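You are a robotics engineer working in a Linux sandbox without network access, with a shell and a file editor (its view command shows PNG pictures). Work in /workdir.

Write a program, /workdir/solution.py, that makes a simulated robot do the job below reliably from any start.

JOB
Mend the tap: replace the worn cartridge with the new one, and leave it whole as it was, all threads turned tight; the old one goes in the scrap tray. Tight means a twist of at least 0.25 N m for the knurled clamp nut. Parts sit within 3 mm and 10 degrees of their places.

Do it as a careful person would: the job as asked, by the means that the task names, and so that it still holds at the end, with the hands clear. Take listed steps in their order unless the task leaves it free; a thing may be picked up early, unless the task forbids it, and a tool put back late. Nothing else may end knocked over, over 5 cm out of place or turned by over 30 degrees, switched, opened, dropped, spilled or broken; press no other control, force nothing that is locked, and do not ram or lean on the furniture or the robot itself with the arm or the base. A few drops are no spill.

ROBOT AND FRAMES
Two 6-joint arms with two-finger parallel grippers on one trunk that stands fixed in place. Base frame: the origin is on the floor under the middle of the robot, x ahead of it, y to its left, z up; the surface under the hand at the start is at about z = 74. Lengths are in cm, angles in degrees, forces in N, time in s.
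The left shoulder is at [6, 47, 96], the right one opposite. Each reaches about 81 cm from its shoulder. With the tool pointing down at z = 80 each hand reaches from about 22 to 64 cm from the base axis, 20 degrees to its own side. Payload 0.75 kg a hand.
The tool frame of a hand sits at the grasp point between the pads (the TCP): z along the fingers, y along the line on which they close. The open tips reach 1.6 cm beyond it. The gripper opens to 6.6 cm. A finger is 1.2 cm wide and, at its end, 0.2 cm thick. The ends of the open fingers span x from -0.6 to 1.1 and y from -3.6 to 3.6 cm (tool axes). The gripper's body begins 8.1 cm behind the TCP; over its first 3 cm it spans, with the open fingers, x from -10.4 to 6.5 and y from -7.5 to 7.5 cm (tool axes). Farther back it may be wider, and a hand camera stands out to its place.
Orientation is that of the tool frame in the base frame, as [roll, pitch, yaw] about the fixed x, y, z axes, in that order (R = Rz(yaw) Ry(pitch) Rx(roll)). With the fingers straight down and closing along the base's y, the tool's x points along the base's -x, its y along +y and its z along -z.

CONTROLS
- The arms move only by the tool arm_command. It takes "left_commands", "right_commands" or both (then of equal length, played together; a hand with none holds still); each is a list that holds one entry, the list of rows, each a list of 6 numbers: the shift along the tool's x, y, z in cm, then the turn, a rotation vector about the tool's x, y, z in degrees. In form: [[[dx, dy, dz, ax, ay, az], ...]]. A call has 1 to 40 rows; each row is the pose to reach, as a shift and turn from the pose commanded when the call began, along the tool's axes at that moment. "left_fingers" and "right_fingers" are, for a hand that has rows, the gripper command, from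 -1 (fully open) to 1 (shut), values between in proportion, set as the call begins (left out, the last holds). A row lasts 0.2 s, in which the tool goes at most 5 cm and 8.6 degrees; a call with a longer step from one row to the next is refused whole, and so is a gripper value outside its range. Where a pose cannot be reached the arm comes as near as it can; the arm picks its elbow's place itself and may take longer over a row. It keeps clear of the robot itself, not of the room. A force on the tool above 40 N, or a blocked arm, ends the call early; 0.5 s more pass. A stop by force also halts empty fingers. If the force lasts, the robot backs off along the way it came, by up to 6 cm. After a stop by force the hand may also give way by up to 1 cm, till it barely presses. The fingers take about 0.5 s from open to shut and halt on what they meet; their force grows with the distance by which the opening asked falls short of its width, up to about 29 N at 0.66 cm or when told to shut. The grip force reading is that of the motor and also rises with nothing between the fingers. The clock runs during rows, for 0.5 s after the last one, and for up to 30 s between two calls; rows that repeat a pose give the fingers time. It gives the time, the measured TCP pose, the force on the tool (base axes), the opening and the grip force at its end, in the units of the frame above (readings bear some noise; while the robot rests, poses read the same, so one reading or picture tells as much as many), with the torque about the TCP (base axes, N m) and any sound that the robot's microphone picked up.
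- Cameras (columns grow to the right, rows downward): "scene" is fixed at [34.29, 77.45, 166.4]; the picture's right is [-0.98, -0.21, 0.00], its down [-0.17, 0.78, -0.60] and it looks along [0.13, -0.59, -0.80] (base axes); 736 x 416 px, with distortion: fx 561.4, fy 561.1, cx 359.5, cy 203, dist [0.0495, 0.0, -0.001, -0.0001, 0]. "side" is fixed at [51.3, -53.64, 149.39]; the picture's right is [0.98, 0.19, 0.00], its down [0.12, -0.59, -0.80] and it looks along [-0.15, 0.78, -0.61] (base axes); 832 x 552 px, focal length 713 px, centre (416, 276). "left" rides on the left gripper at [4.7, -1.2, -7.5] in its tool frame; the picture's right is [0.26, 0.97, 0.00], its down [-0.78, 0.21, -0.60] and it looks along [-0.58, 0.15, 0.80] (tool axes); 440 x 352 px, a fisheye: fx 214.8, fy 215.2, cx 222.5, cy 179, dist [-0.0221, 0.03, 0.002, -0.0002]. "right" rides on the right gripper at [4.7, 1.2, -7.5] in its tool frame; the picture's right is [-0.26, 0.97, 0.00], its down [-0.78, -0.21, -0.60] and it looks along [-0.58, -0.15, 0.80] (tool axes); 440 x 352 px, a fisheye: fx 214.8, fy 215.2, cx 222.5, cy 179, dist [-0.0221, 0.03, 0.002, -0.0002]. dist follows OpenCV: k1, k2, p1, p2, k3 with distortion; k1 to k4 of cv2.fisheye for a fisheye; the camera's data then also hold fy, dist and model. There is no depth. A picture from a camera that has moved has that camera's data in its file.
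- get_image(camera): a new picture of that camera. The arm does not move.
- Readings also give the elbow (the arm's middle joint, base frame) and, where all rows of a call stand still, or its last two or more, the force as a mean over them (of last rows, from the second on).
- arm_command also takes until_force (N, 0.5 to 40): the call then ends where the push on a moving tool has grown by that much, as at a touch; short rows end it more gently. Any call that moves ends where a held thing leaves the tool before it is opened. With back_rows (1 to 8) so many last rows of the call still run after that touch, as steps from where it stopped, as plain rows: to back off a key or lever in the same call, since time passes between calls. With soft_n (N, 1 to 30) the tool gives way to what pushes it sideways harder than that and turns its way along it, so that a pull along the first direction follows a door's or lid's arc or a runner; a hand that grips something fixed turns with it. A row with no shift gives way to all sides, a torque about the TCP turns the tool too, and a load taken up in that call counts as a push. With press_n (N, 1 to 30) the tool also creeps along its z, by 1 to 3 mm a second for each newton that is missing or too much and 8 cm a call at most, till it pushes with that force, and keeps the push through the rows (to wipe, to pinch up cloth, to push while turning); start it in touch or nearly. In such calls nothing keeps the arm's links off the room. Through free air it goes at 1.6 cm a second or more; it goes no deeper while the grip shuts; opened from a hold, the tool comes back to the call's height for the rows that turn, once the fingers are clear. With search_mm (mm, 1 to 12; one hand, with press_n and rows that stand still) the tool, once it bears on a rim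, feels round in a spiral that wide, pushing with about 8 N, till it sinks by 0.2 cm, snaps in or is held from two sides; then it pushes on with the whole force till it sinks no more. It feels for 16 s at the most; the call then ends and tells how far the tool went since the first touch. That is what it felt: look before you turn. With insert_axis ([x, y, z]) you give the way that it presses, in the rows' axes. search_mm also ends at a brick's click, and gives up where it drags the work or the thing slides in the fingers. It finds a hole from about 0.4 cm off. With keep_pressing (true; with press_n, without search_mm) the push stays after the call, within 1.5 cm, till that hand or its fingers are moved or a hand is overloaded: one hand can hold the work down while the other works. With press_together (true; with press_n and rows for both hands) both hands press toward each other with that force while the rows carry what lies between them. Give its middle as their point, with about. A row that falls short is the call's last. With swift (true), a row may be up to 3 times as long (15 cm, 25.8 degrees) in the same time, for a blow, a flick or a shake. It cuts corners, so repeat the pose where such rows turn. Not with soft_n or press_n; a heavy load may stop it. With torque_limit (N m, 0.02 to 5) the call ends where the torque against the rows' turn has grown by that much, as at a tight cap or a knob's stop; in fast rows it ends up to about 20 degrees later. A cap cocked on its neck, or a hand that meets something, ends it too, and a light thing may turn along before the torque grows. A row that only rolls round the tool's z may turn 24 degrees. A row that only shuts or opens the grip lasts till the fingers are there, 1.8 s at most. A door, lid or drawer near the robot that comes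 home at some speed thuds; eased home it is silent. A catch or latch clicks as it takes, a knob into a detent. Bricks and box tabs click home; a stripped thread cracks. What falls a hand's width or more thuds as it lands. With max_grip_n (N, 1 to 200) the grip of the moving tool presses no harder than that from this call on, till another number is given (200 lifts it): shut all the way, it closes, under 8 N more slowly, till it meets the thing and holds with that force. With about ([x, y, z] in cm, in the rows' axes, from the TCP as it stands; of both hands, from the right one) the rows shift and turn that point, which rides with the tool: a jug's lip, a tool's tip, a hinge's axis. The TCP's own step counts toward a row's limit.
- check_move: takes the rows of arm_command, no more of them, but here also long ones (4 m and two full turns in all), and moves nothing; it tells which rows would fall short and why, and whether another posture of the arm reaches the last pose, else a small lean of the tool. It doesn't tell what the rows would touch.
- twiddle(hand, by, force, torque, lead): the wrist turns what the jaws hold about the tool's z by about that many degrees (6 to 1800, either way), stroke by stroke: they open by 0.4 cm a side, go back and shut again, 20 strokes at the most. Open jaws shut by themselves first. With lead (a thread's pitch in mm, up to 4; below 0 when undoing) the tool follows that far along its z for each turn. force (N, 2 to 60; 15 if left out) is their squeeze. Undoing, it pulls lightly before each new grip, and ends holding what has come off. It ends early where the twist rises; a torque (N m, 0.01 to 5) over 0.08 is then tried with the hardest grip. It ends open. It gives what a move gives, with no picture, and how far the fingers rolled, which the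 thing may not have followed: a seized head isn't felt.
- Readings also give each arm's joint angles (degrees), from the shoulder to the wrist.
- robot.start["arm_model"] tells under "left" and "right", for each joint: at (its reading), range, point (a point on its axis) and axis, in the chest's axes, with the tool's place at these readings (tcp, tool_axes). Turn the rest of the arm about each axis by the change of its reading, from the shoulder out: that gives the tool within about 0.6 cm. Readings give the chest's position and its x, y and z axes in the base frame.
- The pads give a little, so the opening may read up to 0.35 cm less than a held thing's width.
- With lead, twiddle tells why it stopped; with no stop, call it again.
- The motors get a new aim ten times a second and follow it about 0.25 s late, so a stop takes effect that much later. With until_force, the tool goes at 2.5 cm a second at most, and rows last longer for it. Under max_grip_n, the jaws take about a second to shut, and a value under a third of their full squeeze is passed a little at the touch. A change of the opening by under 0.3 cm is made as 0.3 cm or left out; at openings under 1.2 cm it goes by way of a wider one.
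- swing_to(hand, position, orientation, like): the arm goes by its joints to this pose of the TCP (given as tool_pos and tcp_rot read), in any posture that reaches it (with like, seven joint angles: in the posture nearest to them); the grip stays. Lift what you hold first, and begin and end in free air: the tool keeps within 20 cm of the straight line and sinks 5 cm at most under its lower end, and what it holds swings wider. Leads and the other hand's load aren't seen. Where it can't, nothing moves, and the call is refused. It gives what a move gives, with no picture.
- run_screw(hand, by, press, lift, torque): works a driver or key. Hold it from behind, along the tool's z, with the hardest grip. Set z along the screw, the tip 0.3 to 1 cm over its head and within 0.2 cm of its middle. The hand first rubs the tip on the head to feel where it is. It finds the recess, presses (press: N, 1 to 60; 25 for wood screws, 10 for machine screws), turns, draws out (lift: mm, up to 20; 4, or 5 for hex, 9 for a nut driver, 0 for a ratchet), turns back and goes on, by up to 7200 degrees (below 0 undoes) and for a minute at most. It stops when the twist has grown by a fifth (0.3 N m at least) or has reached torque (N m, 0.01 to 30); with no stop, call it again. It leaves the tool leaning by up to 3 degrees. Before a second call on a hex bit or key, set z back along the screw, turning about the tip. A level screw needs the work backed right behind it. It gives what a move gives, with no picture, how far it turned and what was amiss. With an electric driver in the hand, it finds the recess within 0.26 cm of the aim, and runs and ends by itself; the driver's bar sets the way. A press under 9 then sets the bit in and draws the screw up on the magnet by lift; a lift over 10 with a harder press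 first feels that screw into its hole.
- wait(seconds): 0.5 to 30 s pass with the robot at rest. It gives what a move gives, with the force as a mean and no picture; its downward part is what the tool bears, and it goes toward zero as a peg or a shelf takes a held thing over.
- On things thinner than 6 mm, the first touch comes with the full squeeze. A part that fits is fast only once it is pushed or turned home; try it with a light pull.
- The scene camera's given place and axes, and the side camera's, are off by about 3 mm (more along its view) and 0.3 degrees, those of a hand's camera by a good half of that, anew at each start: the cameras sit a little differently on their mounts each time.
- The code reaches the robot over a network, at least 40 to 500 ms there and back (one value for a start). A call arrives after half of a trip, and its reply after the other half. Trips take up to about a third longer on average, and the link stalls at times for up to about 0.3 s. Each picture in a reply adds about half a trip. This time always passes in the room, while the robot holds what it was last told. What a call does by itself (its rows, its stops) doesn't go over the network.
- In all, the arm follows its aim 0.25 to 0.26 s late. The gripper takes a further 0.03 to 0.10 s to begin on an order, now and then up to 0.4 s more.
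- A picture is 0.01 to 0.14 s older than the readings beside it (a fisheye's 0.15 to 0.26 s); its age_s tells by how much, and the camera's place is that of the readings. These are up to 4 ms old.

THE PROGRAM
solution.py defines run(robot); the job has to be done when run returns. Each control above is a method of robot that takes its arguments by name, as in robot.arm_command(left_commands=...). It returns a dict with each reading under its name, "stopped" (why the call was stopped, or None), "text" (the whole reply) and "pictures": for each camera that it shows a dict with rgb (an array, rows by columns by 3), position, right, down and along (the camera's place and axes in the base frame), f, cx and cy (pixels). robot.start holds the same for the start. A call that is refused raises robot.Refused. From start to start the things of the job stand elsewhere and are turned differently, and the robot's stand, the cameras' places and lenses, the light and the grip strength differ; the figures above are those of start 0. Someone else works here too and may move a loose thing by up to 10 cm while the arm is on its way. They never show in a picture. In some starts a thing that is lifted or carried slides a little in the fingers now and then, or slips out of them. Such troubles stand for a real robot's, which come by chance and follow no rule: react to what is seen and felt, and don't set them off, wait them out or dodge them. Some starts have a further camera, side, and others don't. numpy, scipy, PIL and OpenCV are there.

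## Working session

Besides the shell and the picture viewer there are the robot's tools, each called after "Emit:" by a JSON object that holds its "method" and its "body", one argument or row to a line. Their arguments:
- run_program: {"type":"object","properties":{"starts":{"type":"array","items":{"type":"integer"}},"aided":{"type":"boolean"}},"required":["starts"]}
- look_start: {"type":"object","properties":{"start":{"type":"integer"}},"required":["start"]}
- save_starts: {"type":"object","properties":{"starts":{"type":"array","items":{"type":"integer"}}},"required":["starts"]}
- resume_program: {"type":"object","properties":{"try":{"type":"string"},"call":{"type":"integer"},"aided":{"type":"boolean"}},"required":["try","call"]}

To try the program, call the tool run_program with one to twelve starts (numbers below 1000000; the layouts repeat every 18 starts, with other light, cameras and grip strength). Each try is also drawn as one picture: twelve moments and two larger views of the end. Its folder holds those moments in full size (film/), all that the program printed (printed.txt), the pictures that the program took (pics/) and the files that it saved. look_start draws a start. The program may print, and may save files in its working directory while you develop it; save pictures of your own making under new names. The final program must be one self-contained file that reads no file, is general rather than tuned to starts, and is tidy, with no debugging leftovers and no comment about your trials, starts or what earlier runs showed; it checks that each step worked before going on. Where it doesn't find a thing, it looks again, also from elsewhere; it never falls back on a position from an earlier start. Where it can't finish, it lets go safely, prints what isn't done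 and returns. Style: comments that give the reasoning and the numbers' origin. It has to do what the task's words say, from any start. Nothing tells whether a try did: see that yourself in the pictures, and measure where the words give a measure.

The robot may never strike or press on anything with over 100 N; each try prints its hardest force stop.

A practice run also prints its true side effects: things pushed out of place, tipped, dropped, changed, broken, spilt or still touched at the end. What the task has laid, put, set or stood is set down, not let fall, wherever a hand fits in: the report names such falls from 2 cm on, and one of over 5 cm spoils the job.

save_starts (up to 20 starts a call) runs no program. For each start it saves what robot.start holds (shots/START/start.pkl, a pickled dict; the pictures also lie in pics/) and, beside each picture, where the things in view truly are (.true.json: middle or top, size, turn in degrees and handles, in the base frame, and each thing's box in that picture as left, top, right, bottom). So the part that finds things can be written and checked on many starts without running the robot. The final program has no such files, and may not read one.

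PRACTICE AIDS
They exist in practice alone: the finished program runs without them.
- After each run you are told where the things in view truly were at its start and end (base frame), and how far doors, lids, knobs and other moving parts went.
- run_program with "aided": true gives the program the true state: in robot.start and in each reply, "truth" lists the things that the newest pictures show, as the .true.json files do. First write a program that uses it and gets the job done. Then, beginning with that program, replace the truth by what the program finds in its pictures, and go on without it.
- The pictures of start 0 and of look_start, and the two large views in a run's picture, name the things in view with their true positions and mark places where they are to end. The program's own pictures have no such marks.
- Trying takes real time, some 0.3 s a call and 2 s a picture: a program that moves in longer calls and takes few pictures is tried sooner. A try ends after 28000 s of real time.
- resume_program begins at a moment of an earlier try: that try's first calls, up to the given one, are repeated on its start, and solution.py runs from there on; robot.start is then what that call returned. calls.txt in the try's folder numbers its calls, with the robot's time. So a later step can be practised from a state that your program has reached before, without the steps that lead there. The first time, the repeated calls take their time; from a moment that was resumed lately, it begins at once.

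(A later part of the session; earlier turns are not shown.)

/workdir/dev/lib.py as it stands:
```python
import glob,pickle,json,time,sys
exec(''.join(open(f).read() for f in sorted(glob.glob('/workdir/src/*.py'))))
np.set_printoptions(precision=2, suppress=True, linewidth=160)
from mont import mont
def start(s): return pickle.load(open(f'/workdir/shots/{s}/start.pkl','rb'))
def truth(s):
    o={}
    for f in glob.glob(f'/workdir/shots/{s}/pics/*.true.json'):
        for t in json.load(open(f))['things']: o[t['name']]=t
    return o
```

```bash
cd /workdir && head -c 29000 src/h_job.py
```

```text
# ---------------------------------------------------------------------------------------------
# The job
# ---------------------------------------------------------------------------------------------

class Job:
    HOVER = 6.0         # cm over a grasp: the fingertips clear every part, and the camera sees it
    SEEN = 0.5          # the share of a part's contours that counts as seeing it
    MOVED = 11.0        # cm: somebody may move a loose thing by 10

    def __init__(self, robot):
        self.robot, self.bench = robot, Bench()
        self.left, self.right = Hand(robot, "left", self.bench), Hand(robot, "right", self.bench)
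        self.scene = View(robot.start["pictures"]["scene"])
        self.lever, self.shroud, self.nut, self.ring = Lever(), Shroud(), Nut(), Ring()
        self.worn, self.new = WornCartridge(), NewCartridge()
        self.parts = [self.lever, self.shroud, self.nut, self.ring, self.worn, self.new]
        self.tap = self.tray = None
        self.taken = []     # places on the bench that turned out not to be bare

    # -- finding things -----------------------------------------------------------------------

    def overview(self):
        """A new picture of the fixed camera, in the map's frame, with the arms out of the way."""
        for hand in (self.right, self.left):
            hand.park()
        picture = self.robot.get_image(camera="scene")["pictures"]["scene"]
        return View(picture).placed(self.scene.p, self.scene.R)

    def survey(self):
        """Map the bench, and measure the tap's axis and the direction of its lever."""
        hand, views = self.left, [self.overview(), self.scene]
        block = next((b for b in map(find_block, views) if b is not None), None)
        if block is None:
            raise Trouble("the tap was not found")
        self.bench.hidden = np.array([[*block[:2], z, 4.0] for z in (79, 83, 87, 91)])
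        for view in views:
            self.bench.add(view)
        top, sights = at_height(block, LEVER_TOP), []
        for yaw, z in ((0, 97), (0, 95), (90, 95), (-90, 95), (-170, 95)):
            hand.travel(at_height(top, z), tool_rot(yaw))
            view = hand.look(learn=True)
            dots = find_dots(view, top, 4 if z > 95 else 1)
            if dots is not None and hand.score > 0.6:
                top = view.hit(dots, LEVER_TOP).mean(0)
                sights.append((view.p, *view.rays(dots)))
        if len(sights) < 3:
            raise Trouble("the tap's lever was not found")
        origins, to_red, to_blue = np.moveaxis(sights, 1, 0)
        red, blue = meet(origins, to_red)[0], meet(origins, to_blue)[0]
        top = (red + blue) / 2
        self.tap, self.lever.aim = at_height(top, BENCH_Z), bearing(blue - red) - 90
        # The fixed camera's distance is known to 1 % only; the tap's height sets the scale.
        self.bench.hidden = np.array([[*top[:2], z, 3.5] for z in (79, 83, 87, 91)])
        self.bench.rescale((LEVER_TOP - BENCH_Z) / (top[2] - BENCH_Z), self.tap)
        self.scene, hand.matched_at = self.bench.views[0], None
        for part in self.parts[:5]:
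            part.foot = at_height(self.tap, part.seat_z)
        self.lever.R = turn(UP * self.lever.aim)
        self.tray = self.scan(find_tray, self.scene, "scrap tray")
        self.new.foot = self.scan(find_blue, self.scene, self.new.name)

    def lookouts(self, centre):
        """Pictures from travelling height, round a place; each with the middle of what it shows."""
        for offset in ((0, 0), (-12, 0), (0, -14), (0, 14), (12, 0), (-12, -14), (-12, 14), (12, -14), (12, 14)):
            place = at_height(centre[:2] + offset, Hand.TRAVEL_Z)
            hand = min((self.left, self.right), key=lambda h: apart(h.shoulder, place) + 8 * (h is self.right))
            R = tool_rot(hand.azimuth(place))
            place = hand.overhead(at_height((max(place[0], 28), place[1]), 0), R)
            self.use(hand).travel(place, R)
            yield hand.look(), at_height(place + 4 * heading(hand.azimuth(place)), BENCH_Z)

    def scan(self, finder, view, name):
        """Find a coloured thing in the fixed camera's picture, or else with the hands' cameras."""
        middle = np.array([48.0, 0.0, BENCH_Z])
        views = itertools.chain([view], (seen for seen, _ in self.lookouts(middle)))
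        for place in (finder(view, middle, 32) for view in views):
            if place is not None:
                return place
        raise Trouble(f"the {name} was not found")

    def follow_tray(self, view):
        """Note where the tray is now, for somebody may have moved it."""
        tray = find_tray(view, self.tray, self.MOVED)
        self.tray = self.scan(find_tray, self.overview(), "scrap tray") if tray is None else tray

    def stands(self, view, part, near, reach, floor=0.0):
        """Whether a picture shows the part standing near a place; if so, its pose is noted."""
        seen, foot, R = part.fit(view, at_height(near, BENCH_Z + floor), upright(part.R), reach, 0.15, 1.5)
        if seen > self.SEEN:
            part.foot, part.R = foot, upright(R)
        return seen > self.SEEN

    def sits(self, view, part):
        """Whether a picture shows the part on the tap; if so, its pose is noted."""
        seen, foot, R = part.fit(view, at_height(self.tap, part.foot[2]), upright(part.R), 0.2, 1.2, 2)
        if seen > self.SEEN:
            part.foot, part.R = foot, upright(R)
        return seen > self.SEEN

    def seek(self, part):
        """Find a part that is not where it was."""
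        for view, middle in self.lookouts(part.foot):
            if self.stands(view, part, middle, self.MOVED):
                return
        raise Trouble(f"the {part.name} was not found")

    def look_down_on(self, place, z):
        """A picture with the left camera, which is 4.8 cm off the tool's axis, over a place."""
        hand = self.use(self.left)
        for wrist in (0, 90, 160):
            R = tool_rot(hand.azimuth(place) + wrist)
            p = at_height(place - 0.85 * R @ hand.mount, z)
            if hand.reaches(p, R):
                break
        hand.travel(p, R)
        return hand.look()

    def read_notch(self):
        """Measure the empty seat: the collar's middle, and the gap in its brass rim."""
        for z in (92, 94, 91):
            view = self.look_down_on(self.tap, z)
            seen, foot, _ = Collar().fit(view, at_height(self.tap, Collar.seat_z), np.eye(3), 0.4, 0.2, 1)
            notch, clarity = find_mark(view, foot + 1.4 * UP, 1.95, 0.9)
            if seen > self.SEEN and clarity > 3:
                self.tap, self.new.aim = at_height(foot, BENCH_Z), notch
                return
        raise Trouble("the notch for the cartridge's lug was not found")

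    def read_lug(self):
        """Measure the direction of the new cartridge's lug, which stands out seen from above."""
        new = self.new
        for _ in range(4):
            view = self.look_down_on(new.foot, BENCH_Z + 9.5)
            if not (self.stands(view, new, new.foot, 1.5) or self.stands(view, new, new.foot, self.MOVED)):
                self.seek(new)
            elif apart(view.p, new.foot) < 1.8:
                lug, clarity = find_mark(view, new.foot + 3.2 * UP, 1.92, 0.75)
                if clarity > 3:
                    new.R, new.lug_read_at = turn(UP * lug), new.foot
                    return
        raise Trouble("the new cartridge's lug was not found")

    # -- choosing hands and places ------------------------------------------------------------

    def use(self, hand):
        """Get the other arm out of this one's way."""
        (self.right if hand is self.left else self.left).park()
        return hand

    def serves(self, hand, lean, part, place):
        """Whether a hand that leans so far reaches a part here, clear of what stands round it."""
        R = tool_rot(hand.azimuth(place), lean)
        p = part.grasp_point(at_height(place, BENCH_Z), R)
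        # The collar's rim, the spout (rising to 12.3 cm at 16 from the axis), a cartridge's top.
        points = [at_height(self.tap + 2.75 * heading(a), COLLAR_Z) for a in range(0, 360, 45)]
        points += [self.tap + d * heading(self.lever.aim) + (7.5 + 0.3 * d) * UP for d in range(4, 19, 2)]
        points += [other.foot + 7.3 * UP for other in (self.worn, self.new) if other is not part]
        q = (np.array(points) - p) @ R
        gaps = np.maximum(0, np.c_[np.abs(q[:, 0] + 1.95) - 8.45, np.abs(q[:, 1]) - 7.5, q[:, 2] + 8.1])
        return hand.reaches(p + self.HOVER * UP, R) and np.linalg.norm(gaps, axis=1).min() > 0.8

    def way(self, part, *places):
        """The hand and the lean that serve all these places: the left, upright, if it can."""
        for hand, lean in ((self.left, 0), (self.left, 15), (self.right, 0), (self.right, 15), (self.left, 25),
                           (self.right, 25), (self.left, 33), (self.right, 33), (self.left, 42), (self.right, 42)):
            if all(self.serves(hand, lean, part, place) for place in places):
                return hand, lean
        raise Trouble(f"the {part.name} is, or has to go, out of reach")

    def free_spot(self, part, near, *ways):
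        """The nearest bare place on the bench that the left hand, upright, and these ways serve."""
        others = [other.foot + span * other.R[:, 0] for other in self.parts if other is not part
                  for span in other.spans if not other.on_tap()] + self.taken
        places = [np.array([x, y, BENCH_Z]) for x in range(28, 60, 2) for y in range(-12, 64, 2)]
        for place in sorted(places, key=lambda place: apart(place, near)):
            points = [place + span * heading(0) for span in part.spans]
            # The gripper's body stands out by 12.8 cm, the tap's by 2.75.
            if (apart(place, self.tap) > 16 and apart(place, self.left.shoulder) < 54
                    and apart(place, self.tray) > 12
                    and all(apart(point, other) > 9.5 for point in points for other in others)
                    and all(self.serves(*way, part, place) for way in ((self.left, 0), *ways))
                    and all(self.bench.is_bare(point, 5) for point in points)):
                return place
        raise Trouble(f"there is no room for the {part.name}")

    # -- taking and putting down --------------------------------------------------------------

    def grip(self, hand, part, R, lean=0):
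        """Come down on a part from just over it, and shut the fingers."""
        p = part.grasp_point(part.foot, R)
        hand.move(p + 2.2 * UP, R)
        if not hand.slide(p, R, step=0.8) and hand.p[2] > p[2] + 0.4:
            hand.relax()
            raise Mishap(f"something was in the way to the {part.name}")
        # Fingers that shut on a part that somebody has just moved would knock it over.
        if not part.on_tap() and part.fit(hand.look(), part.foot, part.R, 0.3, 0.15, 1.5)[0] < self.SEEN - 0.1:
            raise Mishap(f"the {part.name} is not between the fingers")
        hand.shut(part.squeeze)
        if abs(hand.width - part.width) > 0.3:
            raise Mishap(f"the {part.name} was not gripped")
        # Closing brings the part to the middle between the fingers.
        part.foot = part.foot - hand.R[:, 1] * (hand.R[:, 1] @ (part.foot + part.grip * UP - hand.p))
        hand.lean = lean
        hand.hold(part)

    def yaw_at_tap(self, part):
        """The hand's yaw for pulling a part off or pushing it home.

        Under load the soft arm strays along its reach.  Fingers that close along that line keep
        the part from twisting out of them; only the lever has to be held across its blade.
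        """
        return self.lever.aim if part is self.lever else self.left.azimuth(self.tap) + 90

    def draw_off(self, part):
        """Pull the held part up off the tap; a push fit takes up to 25 N."""
        hand = self.left
        for _ in range(4):
            hand.press(30, 2.0, way=UP)
            if hand.load()[0][2] > part.seat_z + part.entry + 0.3:
                return True
        return False

    def approach_on_tap(self, part):
        """Bring the open hand over a part on the tap, and see that it is there."""
        hand, R = self.use(self.left), tool_rot(self.yaw_at_tap(part))
        for height in (4.0, 6.0):
            hand.travel(part.grasp_point(part.foot, R) + height * UP, R)
            if self.sits(hand.look(), part):
                return R
        raise Trouble(f"the {part.name} is not on the tap")

    def take_off(self, part):
        """Take a part off the tap, and keep it in the left hand."""
        R = self.approach_on_tap(part)
        if part is self.nut:
            return self.unscrew()
        part.foot = at_height(self.tap, part.seat_z if part.foot[2] < part.seat_z + 0.45 else part.foot[2])
        self.grip(self.left, part, R)
        if not self.draw_off(part):
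            raise Mishap(f"the {part.name} does not come off")

    def grip_for(self, part, *places):
        """The hand, lean and yaw for picking a part up to take it to these places."""
        hand, lean = self.way(part, part.foot, *places)
        azimuth = hand.azimuth(part.foot)
        if (hand, lean) != (self.left, 0) or part.aim is None:
            return hand, lean, azimuth
        if part is self.new and (part.lug_read_at is None or apart(part.lug_read_at, part.foot) > 0.8):
            self.read_lug()
        # As the hand will stand at the tap, so far as the wrist turns (175 degrees either way).
        yaw = bearing(part.R[:, 0]) - part.aim + self.yaw_at_tap(part)
        return hand, lean, azimuth + np.clip(wrap(yaw - azimuth), -165, 165)

    def pick_up(self, part, *places):
        """Pick a part up from the bench.  It is looked at first, for it may have been moved."""
        for _ in range(6):
            hand, lean, yaw = self.grip_for(part, *places)
            R, was = tool_rot(yaw, lean), (part.foot, part.R)
            self.use(hand).travel(part.grasp_point(part.foot, R) + self.HOVER * UP, R)
            view = hand.look()
            if not (self.stands(view, part, part.foot, 2) or self.stands(view, part, part.foot, self.MOVED)):
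                self.seek(part)
            elif (apart(part.foot, was[0]) < (0.8 if part is self.new and lean == 0 else 2)
                  and angle_between(part.R[:, 0], was[1][:, 0]) < 8):
                self.grip(hand, part, R, lean)
                hand.lift(hand.p[2] + 4)
                return hand
        raise Trouble(f"the {part.name} could not be picked up")

    def carry(self, hand, foot, yaw):
        """Bring the held part upright to a place, and look how it sits in the fingers there."""
        part = hand.part
        hand.travel(*hand.carrying_to(foot, yaw))
        view = hand.look()
        # The pose noted at the grasp is good to 2 mm; only a clearly better fit shows a slide.
        kept, slid = part.fit(view, *hand.load(), 0.25, 0.3, 1.5), part.fit(view, *hand.load(), 1.0, 1.5, 6)
        seen, part.foot, part.R = slid if slid[0] > kept[0] + 0.1 else kept
        if seen < self.SEEN - 0.1:
            part.foot, part.R = hand.load()
        hand.hold(part)
        return view

    def set_down(self, hand, place, yaw, floor=0.0):
        """Lower the held part till it bears, let go, and see that it stands."""
        part = hand.part
        hand.move(*hand.carrying_to(at_height(place, BENCH_Z + floor + 1.8), yaw))
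        for _ in range(3):
            z = hand.p[2]
            hand.press(3, 3.2)
            if hand.load()[0][2] < BENCH_Z + floor + 0.25 or hand.p[2] > z - 0.1:
                break
        part.foot, part.R = hand.load()
        if part.foot[2] > BENCH_Z + floor + 1.0:
            self.taken.append(place)
            raise Mishap(f"something was in the way of the {part.name}")
        hand.open()
        hand.lift(hand.p[2] + self.HOVER)
        view = hand.look()
        if not self.stands(view, part, part.foot, 2, floor):
            raise Mishap(f"the {part.name} does not stand where it was put")
        return view

    def stand_aside(self, hand, near, *ways):
        """Stand the held part on a bare place of the bench."""
        part = hand.part
        for _ in range(4):
            place = self.free_spot(part, near, (hand, hand.lean), *ways)
            yaw = hand.azimuth(place) if len(part.spans) == 1 else -bearing(tool_rot(0) @ hand.grasp[1][:, 0])
            # From 3 cm beyond it, the camera sees the place past the held part.
            view = self.carry(hand, hand.overhead(place + 3 * heading(yaw), tool_rot(yaw, hand.lean))
                              - part.grip * UP, yaw)
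            if not self.bench.shows_taken(view, place, 3):
                return self.set_down(hand, place, yaw)
            self.taken.append(place)
        raise Trouble(f"there is no room for the {part.name}")

    def put_on(self, part):
        """Lower the held part onto the tap and push it home, feeling for the way in if it catches."""
        hand = self.left

        def pose(over_seat):
            yaw = self.yaw_at_tap(part) if part.aim is None else part.aim - bearing(tool_rot(0) @ hand.grasp[1][:, 0])
            return hand.carrying_to(at_height(self.tap, part.seat_z + over_seat), yaw), yaw

        def over_seat():
            return hand.load()[0][2] - part.seat_z
        self.carry(hand, at_height(self.tap, part.seat_z + part.entry + 4), pose(0)[1])
        # On a steady way down the joints' friction is steady too, and the corrections settle.
        for above in (2.6, 1.8, 1.1, 0.5):
            hand.correct(*pose(part.entry + above)[0])
        hand.press(4, 0.8 + part.entry / 1.6)
        if over_seat() > part.sunk:
            hand.press(7, 0.4, search_mm=4)
        if over_seat() > part.sunk:
            raise Mishap(f"the {part.name} did not find its way in")
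        # Push fits take up to 25 N.  A push that is not straight jams, so the hand gives way sideways.
        # At 30 N the arm bends by 0.2 cm, so a part that is home reads that much under its seat.
        if part.tight_fit:
            hand.press(15, 2.0, soft_n=3)
            for _ in range(3):
                before = over_seat()
                hand.press(30, 2.6, soft_n=3)
                if over_seat() < -0.3 or before - 0.15 < over_seat() < 0.2:
                    break
            if over_seat() > 0.4:
                raise Mishap(f"the {part.name} does not go home")
        part.foot, part.R = hand.load()
        hand.open()

    def check_seat(self, part, most):
        """Back off, and see that the part sits at most so far over its seat, the right way round."""
        hand = self.left
        hand.lift(hand.p[2] + 4.5)
        if not (self.sits(hand.look(), part) and part.foot[2] < part.seat_z + most
                and (part is not self.lever or abs(wrap(bearing(part.R[:, 0]) - part.aim)) < 7)):
            raise Mishap(f"the {part.name} does not sit right")

    # -- the nut ------------------------------------------------------------------------------

    def reach_round_nut(self, wrist):
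        """Bring the open fingers round the nut, on its axis, with the wrist at one end of its range."""
        hand, nut = self.left, self.nut
        p = at_height(self.tap, nut.foot[2] + nut.grip)
        hand.roll(wrist - hand.wrist)
        hand.look()
        R = tool_rot(hand.azimuth(self.tap) + wrist)
        hand.move(p + 2 * UP, R)
        hand.slide(p, R, step=0.7)

    def unscrew(self):
        """Turn the nut in strokes of 320 degrees till it lifts off."""
        hand, nut = self.left, self.nut
        rise = nut.PITCH * 320 / 360
        self.reach_round_nut(-160)
        for stroke in range(1, 10):
            hand.shut()
            if abs(hand.width - nut.width) > 0.3:
                raise Mishap("the clamp nut was not gripped")
            hand.roll(320, rise)
            if stroke * rise > nut.THREAD:
                nut.foot = at_height(self.tap, nut.seat_z + nut.THREAD)
                hand.lean = 0
                hand.hold(nut)
                hand.press(8, 1.6, way=UP)
                if hand.load()[0][2] > nut.seat_z + nut.THREAD + 0.6 and self.draw_off(nut):
                    return
            hand.open()
            hand.roll(-160 - hand.wrist)
        raise Trouble("the clamp nut does not come off")

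    def screw_on(self):
        """Run the nut down with a light grip, which slips at the end; then tighten it by degrees."""
        hand, nut = self.left, self.nut
        self.reach_round_nut(160)
        for _ in range(9):
            hand.shut(15)
            hand.roll(-160 - hand.wrist, -nut.PITCH * 320 / 360, pace=15, torque_limit=0.2)
            if hand.stopped and hand.wrist > -130:
                hand.relax()
                if self.tighten():
                    break
            hand.open()
            hand.roll(160 - hand.wrist)
        else:
            raise Mishap("the clamp nut does not get tight")
        hand.relax()
        hand.open()

    def tighten(self):
        """Add to the twist till it reads 0.5 N m: the 0.25 asked, the wrist's friction and a margin."""
        hand, start = self.left, self.left.wrist
        hand.shut()
        for _ in range(20):
            if hand.moment[2] > 0.5:
                return True
            if hand.wrist < start - 25:
                break
            # The wrist's twist grows by 0.17 N m for each degree that its command leads.
            hand.roll(-np.clip((0.6 - hand.moment[2]) / 0.17, 1, 3))
        return False

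    # -- the steps ----------------------------------------------------------------------------

    def recover(self, part):
        """After a mishap, get the part to stand on the bench or sit on the tap, and know where."""
        for hand in (self.left, self.right):
            if hand.part and hand.width > 1:
                if apart(hand.p, self.tap) < 2:
                    self.draw_off(part)
                self.stand_aside(hand, self.tap + [-8, 18, 0])
            elif np.linalg.norm(hand.p - hand.home) > 5:
                if hand.part:
                    part.foot = hand.load()[0]
                hand.open()
                hand.lift(hand.p[2] + 4)
                if apart(part.foot, self.tap) < 2 and part.on_tap():
                    part.foot = at_height(self.tap, part.seat_z + 0.7)
                else:
                    part.foot = at_height(part.foot, BENCH_Z)

    def persist(self, step, part):
        """Do a step; after a mishap, begin it again from where the part has got to."""
        for _ in range(4):
            try:
                return step(part)
            except Mishap as mishap:
                print(f"{mishap}; trying again")
                self.recover(part)
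        raise Trouble(f"the {part.name} could not be handled")

    def remove(self, part):
        if part.on_tap():
            self.take_off(part)
            self.stand_aside(self.left, self.tap + [-8, 18, 0])

    def scrap(self, worn):
        """Take the worn cartridge to the tray, changing the grip on the way if the tray is far."""
        hand = self.left if worn.on_tap() else None
        if hand:
            self.take_off(worn)
        for _ in range(6):
            hand = hand or self.pick_up(worn, self.tray)
            if not self.serves(hand, hand.lean, worn, self.tray):
                self.stand_aside(hand, (self.tap + self.tray) / 2, self.way(worn, self.tray))
                hand = None
                continue
            yaw, was = hand.azimuth(self.tray), self.tray
            self.follow_tray(self.carry(hand, at_height(self.tray, BENCH_Z + self.HOVER), yaw))
            if apart(self.tray, was) < 2.5:
                self.follow_tray(self.set_down(hand, self.tray, yaw, floor=0.4))
                if apart(self.tray, worn.foot) < 3.5:       # the tray is 10 cm wide, the cartridge 3.5
                    return
                hand = None
        raise Trouble("the worn cartridge did not get to the tray")

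    def fit(self, part):
        """Put a part on the tap; one that the left hand cannot take upright is brought nearer first."""
        if part.on_tap():
            self.remove(part)
        hand = self.pick_up(part)
        while (hand, hand.lean) != (self.left, 0):
            self.stand_aside(hand, (self.tap + part.foot) / 2)
            hand = self.pick_up(part)
        self.put_on(part)
        if part is self.nut:
            self.check_seat(part, part.sunk)
            self.screw_on()
        self.check_seat(part, 0.5 if part is self.new else 0.3)

    def steps(self):
        """The job, as (what is still to do, how)."""
        yield "finding the tap", self.survey
        for part in (self.lever, self.shroud, self.nut, self.ring):
            yield f"taking off the {part.name}", functools.partial(self.persist, self.remove, part)
        yield "scrapping the worn cartridge", functools.partial(self.persist, self.scrap, self.worn)
        yield "finding the notch", self.read_notch
        for part in (self.new, self.ring, self.nut, self.shroud, self.lever):
            yield f"fitting the {part.name}", functools.partial(self.persist, self.fit, part)

    def leave(self):
        """Put down what a hand still holds, and get the hands clear."""
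        for hand in (self.left, self.right):
            if hand.part:
                with contextlib.suppress(Trouble, self.robot.Refused):
                    self.recover(hand.part)
            with contextlib.suppress(Trouble, self.robot.Refused):
                # What found no proper place is lowered where it is; a press goes 8 cm at most.
                for _ in range(3 if hand.part else 0):
                    hand.press(3, 6.0)
                if hand.width < hand.OPEN - 0.3:
                    hand.open()
                hand.park()


def run(robot):
    job = Job(robot)
    steps = list(job.steps())
    for done, (_, step) in enumerate(steps):
        try:
            step()
        except (Trouble, robot.Refused) as trouble:
            print(f"Stopped: {trouble}.  Not done: {', '.join(name for name, _ in steps[done:])}.")
            break
    else:
        print("The tap is mended, and the worn cartridge is in the scrap tray.")
    job.leave()
```

```bash
cd /workdir && tail -c +29001 src/h_job.py; cat dev/mk.sh; cat dev/hook.py dev/hook2.py
```

```text
#!/bin/bash
# mk.sh extra.py ... : solution.py = src/*.py + extras
cd /workdir/dev; cat ../src/*.py "$@" > ../solution.py; python3 -m py_compile ../solution.py && wc -l ../solution.py


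# ======================= dev only =======================
import pickle, time
np.set_printoptions(precision=2, suppress=True, linewidth=200)
LOG = []; WALL = []; CALLS = []; T0 = time.time()
TRUTH = {}
class Spy:
    def __init__(s, robot): s.r = robot; s.start = robot.start; s.Refused = robot.Refused; s.n = 0; s.last = robot.start
    def __getattr__(s, name):
        f = getattr(s.r, name)
        def call(**kw):
            t0 = time.time(); d = f(**kw); s.n += 1; WALL.append((name, time.time() - t0)); s.last = d if 'time_s' in d else s.last
            if 'pictures' in d and d['pictures']:
                s.pic = d
                for t in d.get('truth', []): TRUTH[t['name']] = t
            if d.get('stopped'): print('   STOP', s.n, d['stopped'].split('; the commanded')[0][:130])
            for l in d['text'].split('\n'):
                if 'sound' in l or 'microphone' in l: print('   SOUND', s.n, l[:200])
            return d
        return call
_look = Hand.look
def look(self, *a, tag='', **k):
    v = _look(self, *a, **k); d = self.robot.pic
    LOG.append(dict(tag=tag, n=self.robot.n, side=self.side, pic=d['pictures'][self.side], truth=d.get('truth'), cp=v.p, cR=v.R, p=self.p, R=self.R, width=self.width, score=self.score, mount=self.mount, mount_R=self.mount_R))
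    if VERBOSE: print('look', len(LOG) - 1, tag, 'n', self.robot.n, '%.2f' % self.score, self.shift, turn_of(self.twist))
    return v
Hand.look = look
VERBOSE = True
def show(h, tag=''):
    print(tag, 'n', h.robot.n, 'p', h.p, 'lead', h.aim_p - h.read_p, 'F', h.force, 'M', h.moment, 'w', h.width, 'j6 %.0f' % h.wrist, (h.stopped or '')[:60])
def brief(*names):
    for t in TRUTH.values():
        if any(n in t['name'] for n in names): print('     T', t['name'], t.get('centre'), t['yaw'], t.get('tilt'), t.get('foot_top_z'))
def save():
    pickle.dump(LOG, open('log.pkl', 'wb')); pickle.dump((CALLS, WALL), open('calls.pkl', 'wb'))
    print('wall %.0f' % (time.time() - T0), {n: (sum(w[0] == n for w in WALL), round(sum(w[1] for w in WALL if w[0] == n))) for n in set(w[0] for w in WALL)})
_command = Hand._command
def command(self, rows, **k):
    try: _command(self, rows, **k)
    finally: d = self.robot.last; CALLS.append(dict(n=self.robot.n, side=self.side, aim_p=self.aim_p, aim_R=self.aim_R, p=self.read_p, R=self.read_R, F=self.force, M=self.moment, q=d[self.side + '_joint angles'], mean=d.get(self.side + '_mean force'), k=k, stopped=self.stopped, rows=len(rows), text=d['text']))
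Hand._command = command

STEPS = False
_correct = Hand.correct
def correct(self, p, R, **k):
    _correct(self, p, R, **k)
    if STEPS: print('      err', self.p - p, 'z %.2f' % self.p[2], 'lead', self.aim_p - self.read_p, 'F', self.force, 'rot', turn_of(self.R @ R.T))
Hand.correct = correct
def checkpoint(J, name):
    r = J.robot; hands = (J.left, J.right)
    J.robot = None
    for h in hands: h.robot = None
    b = J.bench; keep = b.points, b.total, b.weight; b.points = b.total = b.weight = None
    for v in b.views: v._tint = None
    def enc(o):
        if type(o).__name__ in CLASSES: return ('@', type(o).__name__, id(o), enc(o.__dict__))
        if isinstance(o, dict): return {k: enc(v) for k, v in o.items()}
        if isinstance(o, list): return [enc(v) for v in o]
        return o
    pickle.dump((enc(J), r.n, TRUTH), open(f'cp_{name}.pkl', 'wb')); print('CHECKPOINT', name, r.n)
    b.points, b.total, b.weight = keep; J.robot = r
    for h in hands: h.robot = r
CLASSES = ('Job', 'Hand', 'Bench', 'View', 'Lever', 'Shroud', 'Nut', 'Ring', 'WornCartridge', 'NewCartridge')
def restore(robot, run, name):
    import glob
    e, n, t = pickle.load(open(glob.glob(f'/workdir/runs/{run}*/cp_{name}.pkl')[0], 'rb')); TRUTH.update(t); seen = {}
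    def dec(o):
        if isinstance(o, tuple) and len(o) == 4 and isinstance(o[0], str) and o[0] == '@':
            if o[2] not in seen:
                x = seen[o[2]] = object.__new__(globals()[o[1]]); x.__dict__.update(dec(o[3]))
            return seen[o[2]]
        if isinstance(o, dict): return {k: dec(v) for k, v in o.items()}
        if isinstance(o, list): return [dec(v) for v in o]
        return o
    J = dec(e); robot.n = n; J.robot = J.left.robot = J.right.robot = robot
    J.bench.points = Bench().points; J.bench.rebuild()
    return J

def vslide(h,p,R,tag,**k):
    ok=h.slide(p,R,**k); show(h,tag+(' ok' if ok else ' HELD')); return ok
def extra(h): print('    ',[l[:200] for l in h.robot.last['text'].split('\n') if not l.startswith(('left','right','chest','time','stops so'))])


# tracing of the job's steps
KEY={'pressure ring':'pressure ring','clamp nut':'knurled clamp nut','shroud':'chrome shroud','lever':'tap lever','worn cartridge':'worn cartridge','new cartridge':'new cartridge'}
TAG=['']; VERBOSE=False; JOB=[]
def tstr(name):
    t=TRUTH.get(KEY.get(name,name))
    return '' if t is None else 'T %s y%d t%d z%.1f'%(t['centre'][:2],t['yaw'],t['tilt'],t['foot_top_z'][0])
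def trace(cls,name):
    f=getattr(cls,name)
    def g(self,*a,**k):
        old=TAG[0]; p=[x.name for x in a if isinstance(x,Part)] or [x.part.name for x in a if isinstance(x,Hand) and x.part]
        TAG[0]=name+' '+(p[0].split(' ')[0] if p else ''); r=self.robot
        print('>',name,*p,'n',r.n,'t %.0f'%r.last['time_s'],'wall %.0f'%(time.time()-T0),flush=True)
        try: return f(self,*a,**k)
        finally: TAG[0]=old
    setattr(cls,name,g)
for _n in ('survey','take_off','pick_up','stand_aside','set_down','put_on','check_seat','screw_on','read_notch','read_lug','seek','recover','leave','scrap'): trace(Job,_n)
def look2(self,*a,**k):
    v=look(self,*a,tag=TAG[0],**k)
    if self.score<.8: print('      look',len(LOG)-1,self.side,'score %.2f'%self.score,self.shift,turn_of(self.twist))
    return v
Hand.look=look2
_fit=Part.fit
def fit(self,view,foot,R,aside,height,tilt):
    q,f,Q=_fit(self,view,foot,R,aside,height,tilt)
    print('    fit',len(LOG)-1,self.name[:8],'q %.2f'%q,f,'d',f-foot,'tilt %.1f yaw %.1f'%(angle_between(Q[:,2],UP),bearing(Q[:,0])),tstr(self.name))
    if LOG: LOG[-1].setdefault('fits',[]).append((type(self).__name__,foot,R,aside,height,tilt,q,f,Q))
    return q,f,Q
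Part.fit=fit
_mark=find_mark
def find_mark(*a):
    r=_mark(*a); print('    mark %.1f clarity %.1f'%r); return r
_tray=find_tray
def find_tray(*a):
    r=_tray(*a); print('    tray',r,tstr('scrap tray')); return r
_press=Hand.press
def press(self,force,seconds,way=-UP,**k):
    p0=self.p; t0=self.robot.last['time_s']
    try: _press(self,force,seconds,way,**k)
    finally:
        c=CALLS[-1]; print('    press',force,'up' if way[2]>0 else '',k or '','%.0fs'%(self.robot.last['time_s']-t0),'d',c['p']+self.shift-p0,'F',c['F'],'| anchored d',self.read_p-c['p'],'F',self.force,'foot',self.load()[0] if self.part else '','w',self.width)
Hand.press=press
_grip=Job.grip
def grip(self,hand,part,R,lean=0):
    n=self.robot.n
    try: _grip(self,hand,part,R,lean)
    finally: print('    grip',hand.side,lean,'calls',self.robot.n-n,'w',hand.width,'j6 %.0f'%hand.wrist,'held',hand.grasp[0] if hand.part else None,'F',hand.force)
Job.grip=grip
_roll=Hand.roll
def roll(self,angle,*a,**k):
    w=self.wrist; _roll(self,angle,*a,**k)
    if self.width<6 and TAG[0].startswith(('screw','take_off clamp')): print('    roll %.1f -> %.1f'%(angle,self.wrist-w),'Mz',self.moment[2],'p',self.p,'F',self.force,'w',self.width)
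Hand.roll=roll
_run=run
_Job=Job
def run(robot):
    try: _run(Spy(robot))
    finally: save()
```

```bash
cd /workdir && cat dev/data.py dev/t20.py dev/rs.py; ls runs | tail -30
```

```text
from lib import *
KEY={'ring':'pressure ring','nut':'knurled clamp nut','shroud':'chrome shroud','lever':'tap lever','worn':'worn cartridge','new':'new cartridge'}
def load(r): return pickle.load(open(glob.glob('/workdir/runs/'+r+'*')[0]+'/log.pkl','rb'))
def view(l): return View(l['pic']).placed(l['cp'],l['cR'])
def true_foot(l,k):
    t=[t for t in (l['truth'] or []) if t['name']==KEY[k]]
    if not t: return None,None
    t=t[0]; c=np.array(t['centre'],float); H={'ring':1,'nut':2.6,'shroud':3.7,'lever':2.6}.get(k,7.3)
    if k=='lever': c=c-3.55*heading(t['yaw']+90)
    if k in('new','worn'): c=c-0.15*heading(t['yaw']-90)
    return at_height(c,sum(t['foot_top_z'])/2-H/2),t
def draw(v,part,foot,R,sc=4,half=None,col=(0,255,0)):
    pts,_=part.outline(v,foot,R,48); uv=v.project(foot+pts@R.T); c=(uv.max(0)+uv.min(0))/2; half=int((uv.max(0)-uv.min(0)).max()/2+8)
    sc=180/half; M=np.array([[sc,0,180-sc*c[0]],[0,sc,180-sc*c[1]]])
    im=cv2.warpAffine(np.ascontiguousarray(v.rgb[...,::-1]),M,(360,360),flags=cv2.INTER_CUBIC)
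    for p in uv: cv2.circle(im,tuple(((p-c)*sc+180).round().astype(int)),1,col,-1)
    return im
from data import *
ims=[]
for r in ('026_start23','026_start29','026_start21','026_start19','025_start3','025_start5','025_start8','024'):
    for l in load(r):
        if l['tag'].startswith('read_notch'):
            v=view(l); n,foot,R,a,h,t,q,f,Q=l['fits'][0]; im=draw(v,Collar(),f,Q); 
            m=find_mark(v,f+1.4*UP,1.95,0.9); cv2.putText(im,'%s q%.2f %.1f %.1f off%.1f'%(r[4:],q,*m,apart(v.p,f)),(5,350),0,0.5,(0,255,255),1); ims.append(im)
mont(ims,4,'/workdir/v/a.png',1.1)
import sys,glob,re
for run in sorted(sum((glob.glob('/workdir/runs/'+a+'*') for a in sys.argv[1:]),[])):
    print('=====',run.split('/')[-1]); out=[]; step=''
    for l in open(run+'/printed.txt'):
        l=l.rstrip()
        if l.startswith('>'):
            step=l; continue
        m=re.search(r' q (\d\.\d+)',l); s=l.strip()
        if m and float(m.group(1))>=0.57: continue
        if s.startswith('press') and 'search' not in s: continue
        if s.startswith('grip') and 'None' not in s and s.split()[1:3]==['left','0']: continue
        if s.startswith('tray') and 'None' not in s: continue
        if s.startswith('mark') and float(s.split()[-1])>8: continue
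        if s.startswith('roll') and abs(float(s.split()[3]))>300: continue
        if s.startswith('roll') and abs(float(s.split()[1]))<5:
            out.append(s.split()[3]+':'+s.split()[5]); continue
        if out: print('    tighten',' '.join(out)); out=[]
        if step: print(step); step=''
        print(re.sub(r'\| anchored.*foot','foot',l)[:150])
004_start0
005_start1
005_start15
005_start4
006_start0
007_start0
008_start0
009_start4
010_start4
011_start14
012_start14
013_start14
014_start14
015_start14
016_start14
017_start14
018_start14
019_start14
020_start14
021_start14
022_start14
023_start14
024_start0
025_start3
025_start5
025_start8
026_start19
026_start21
026_start23
026_start29
```

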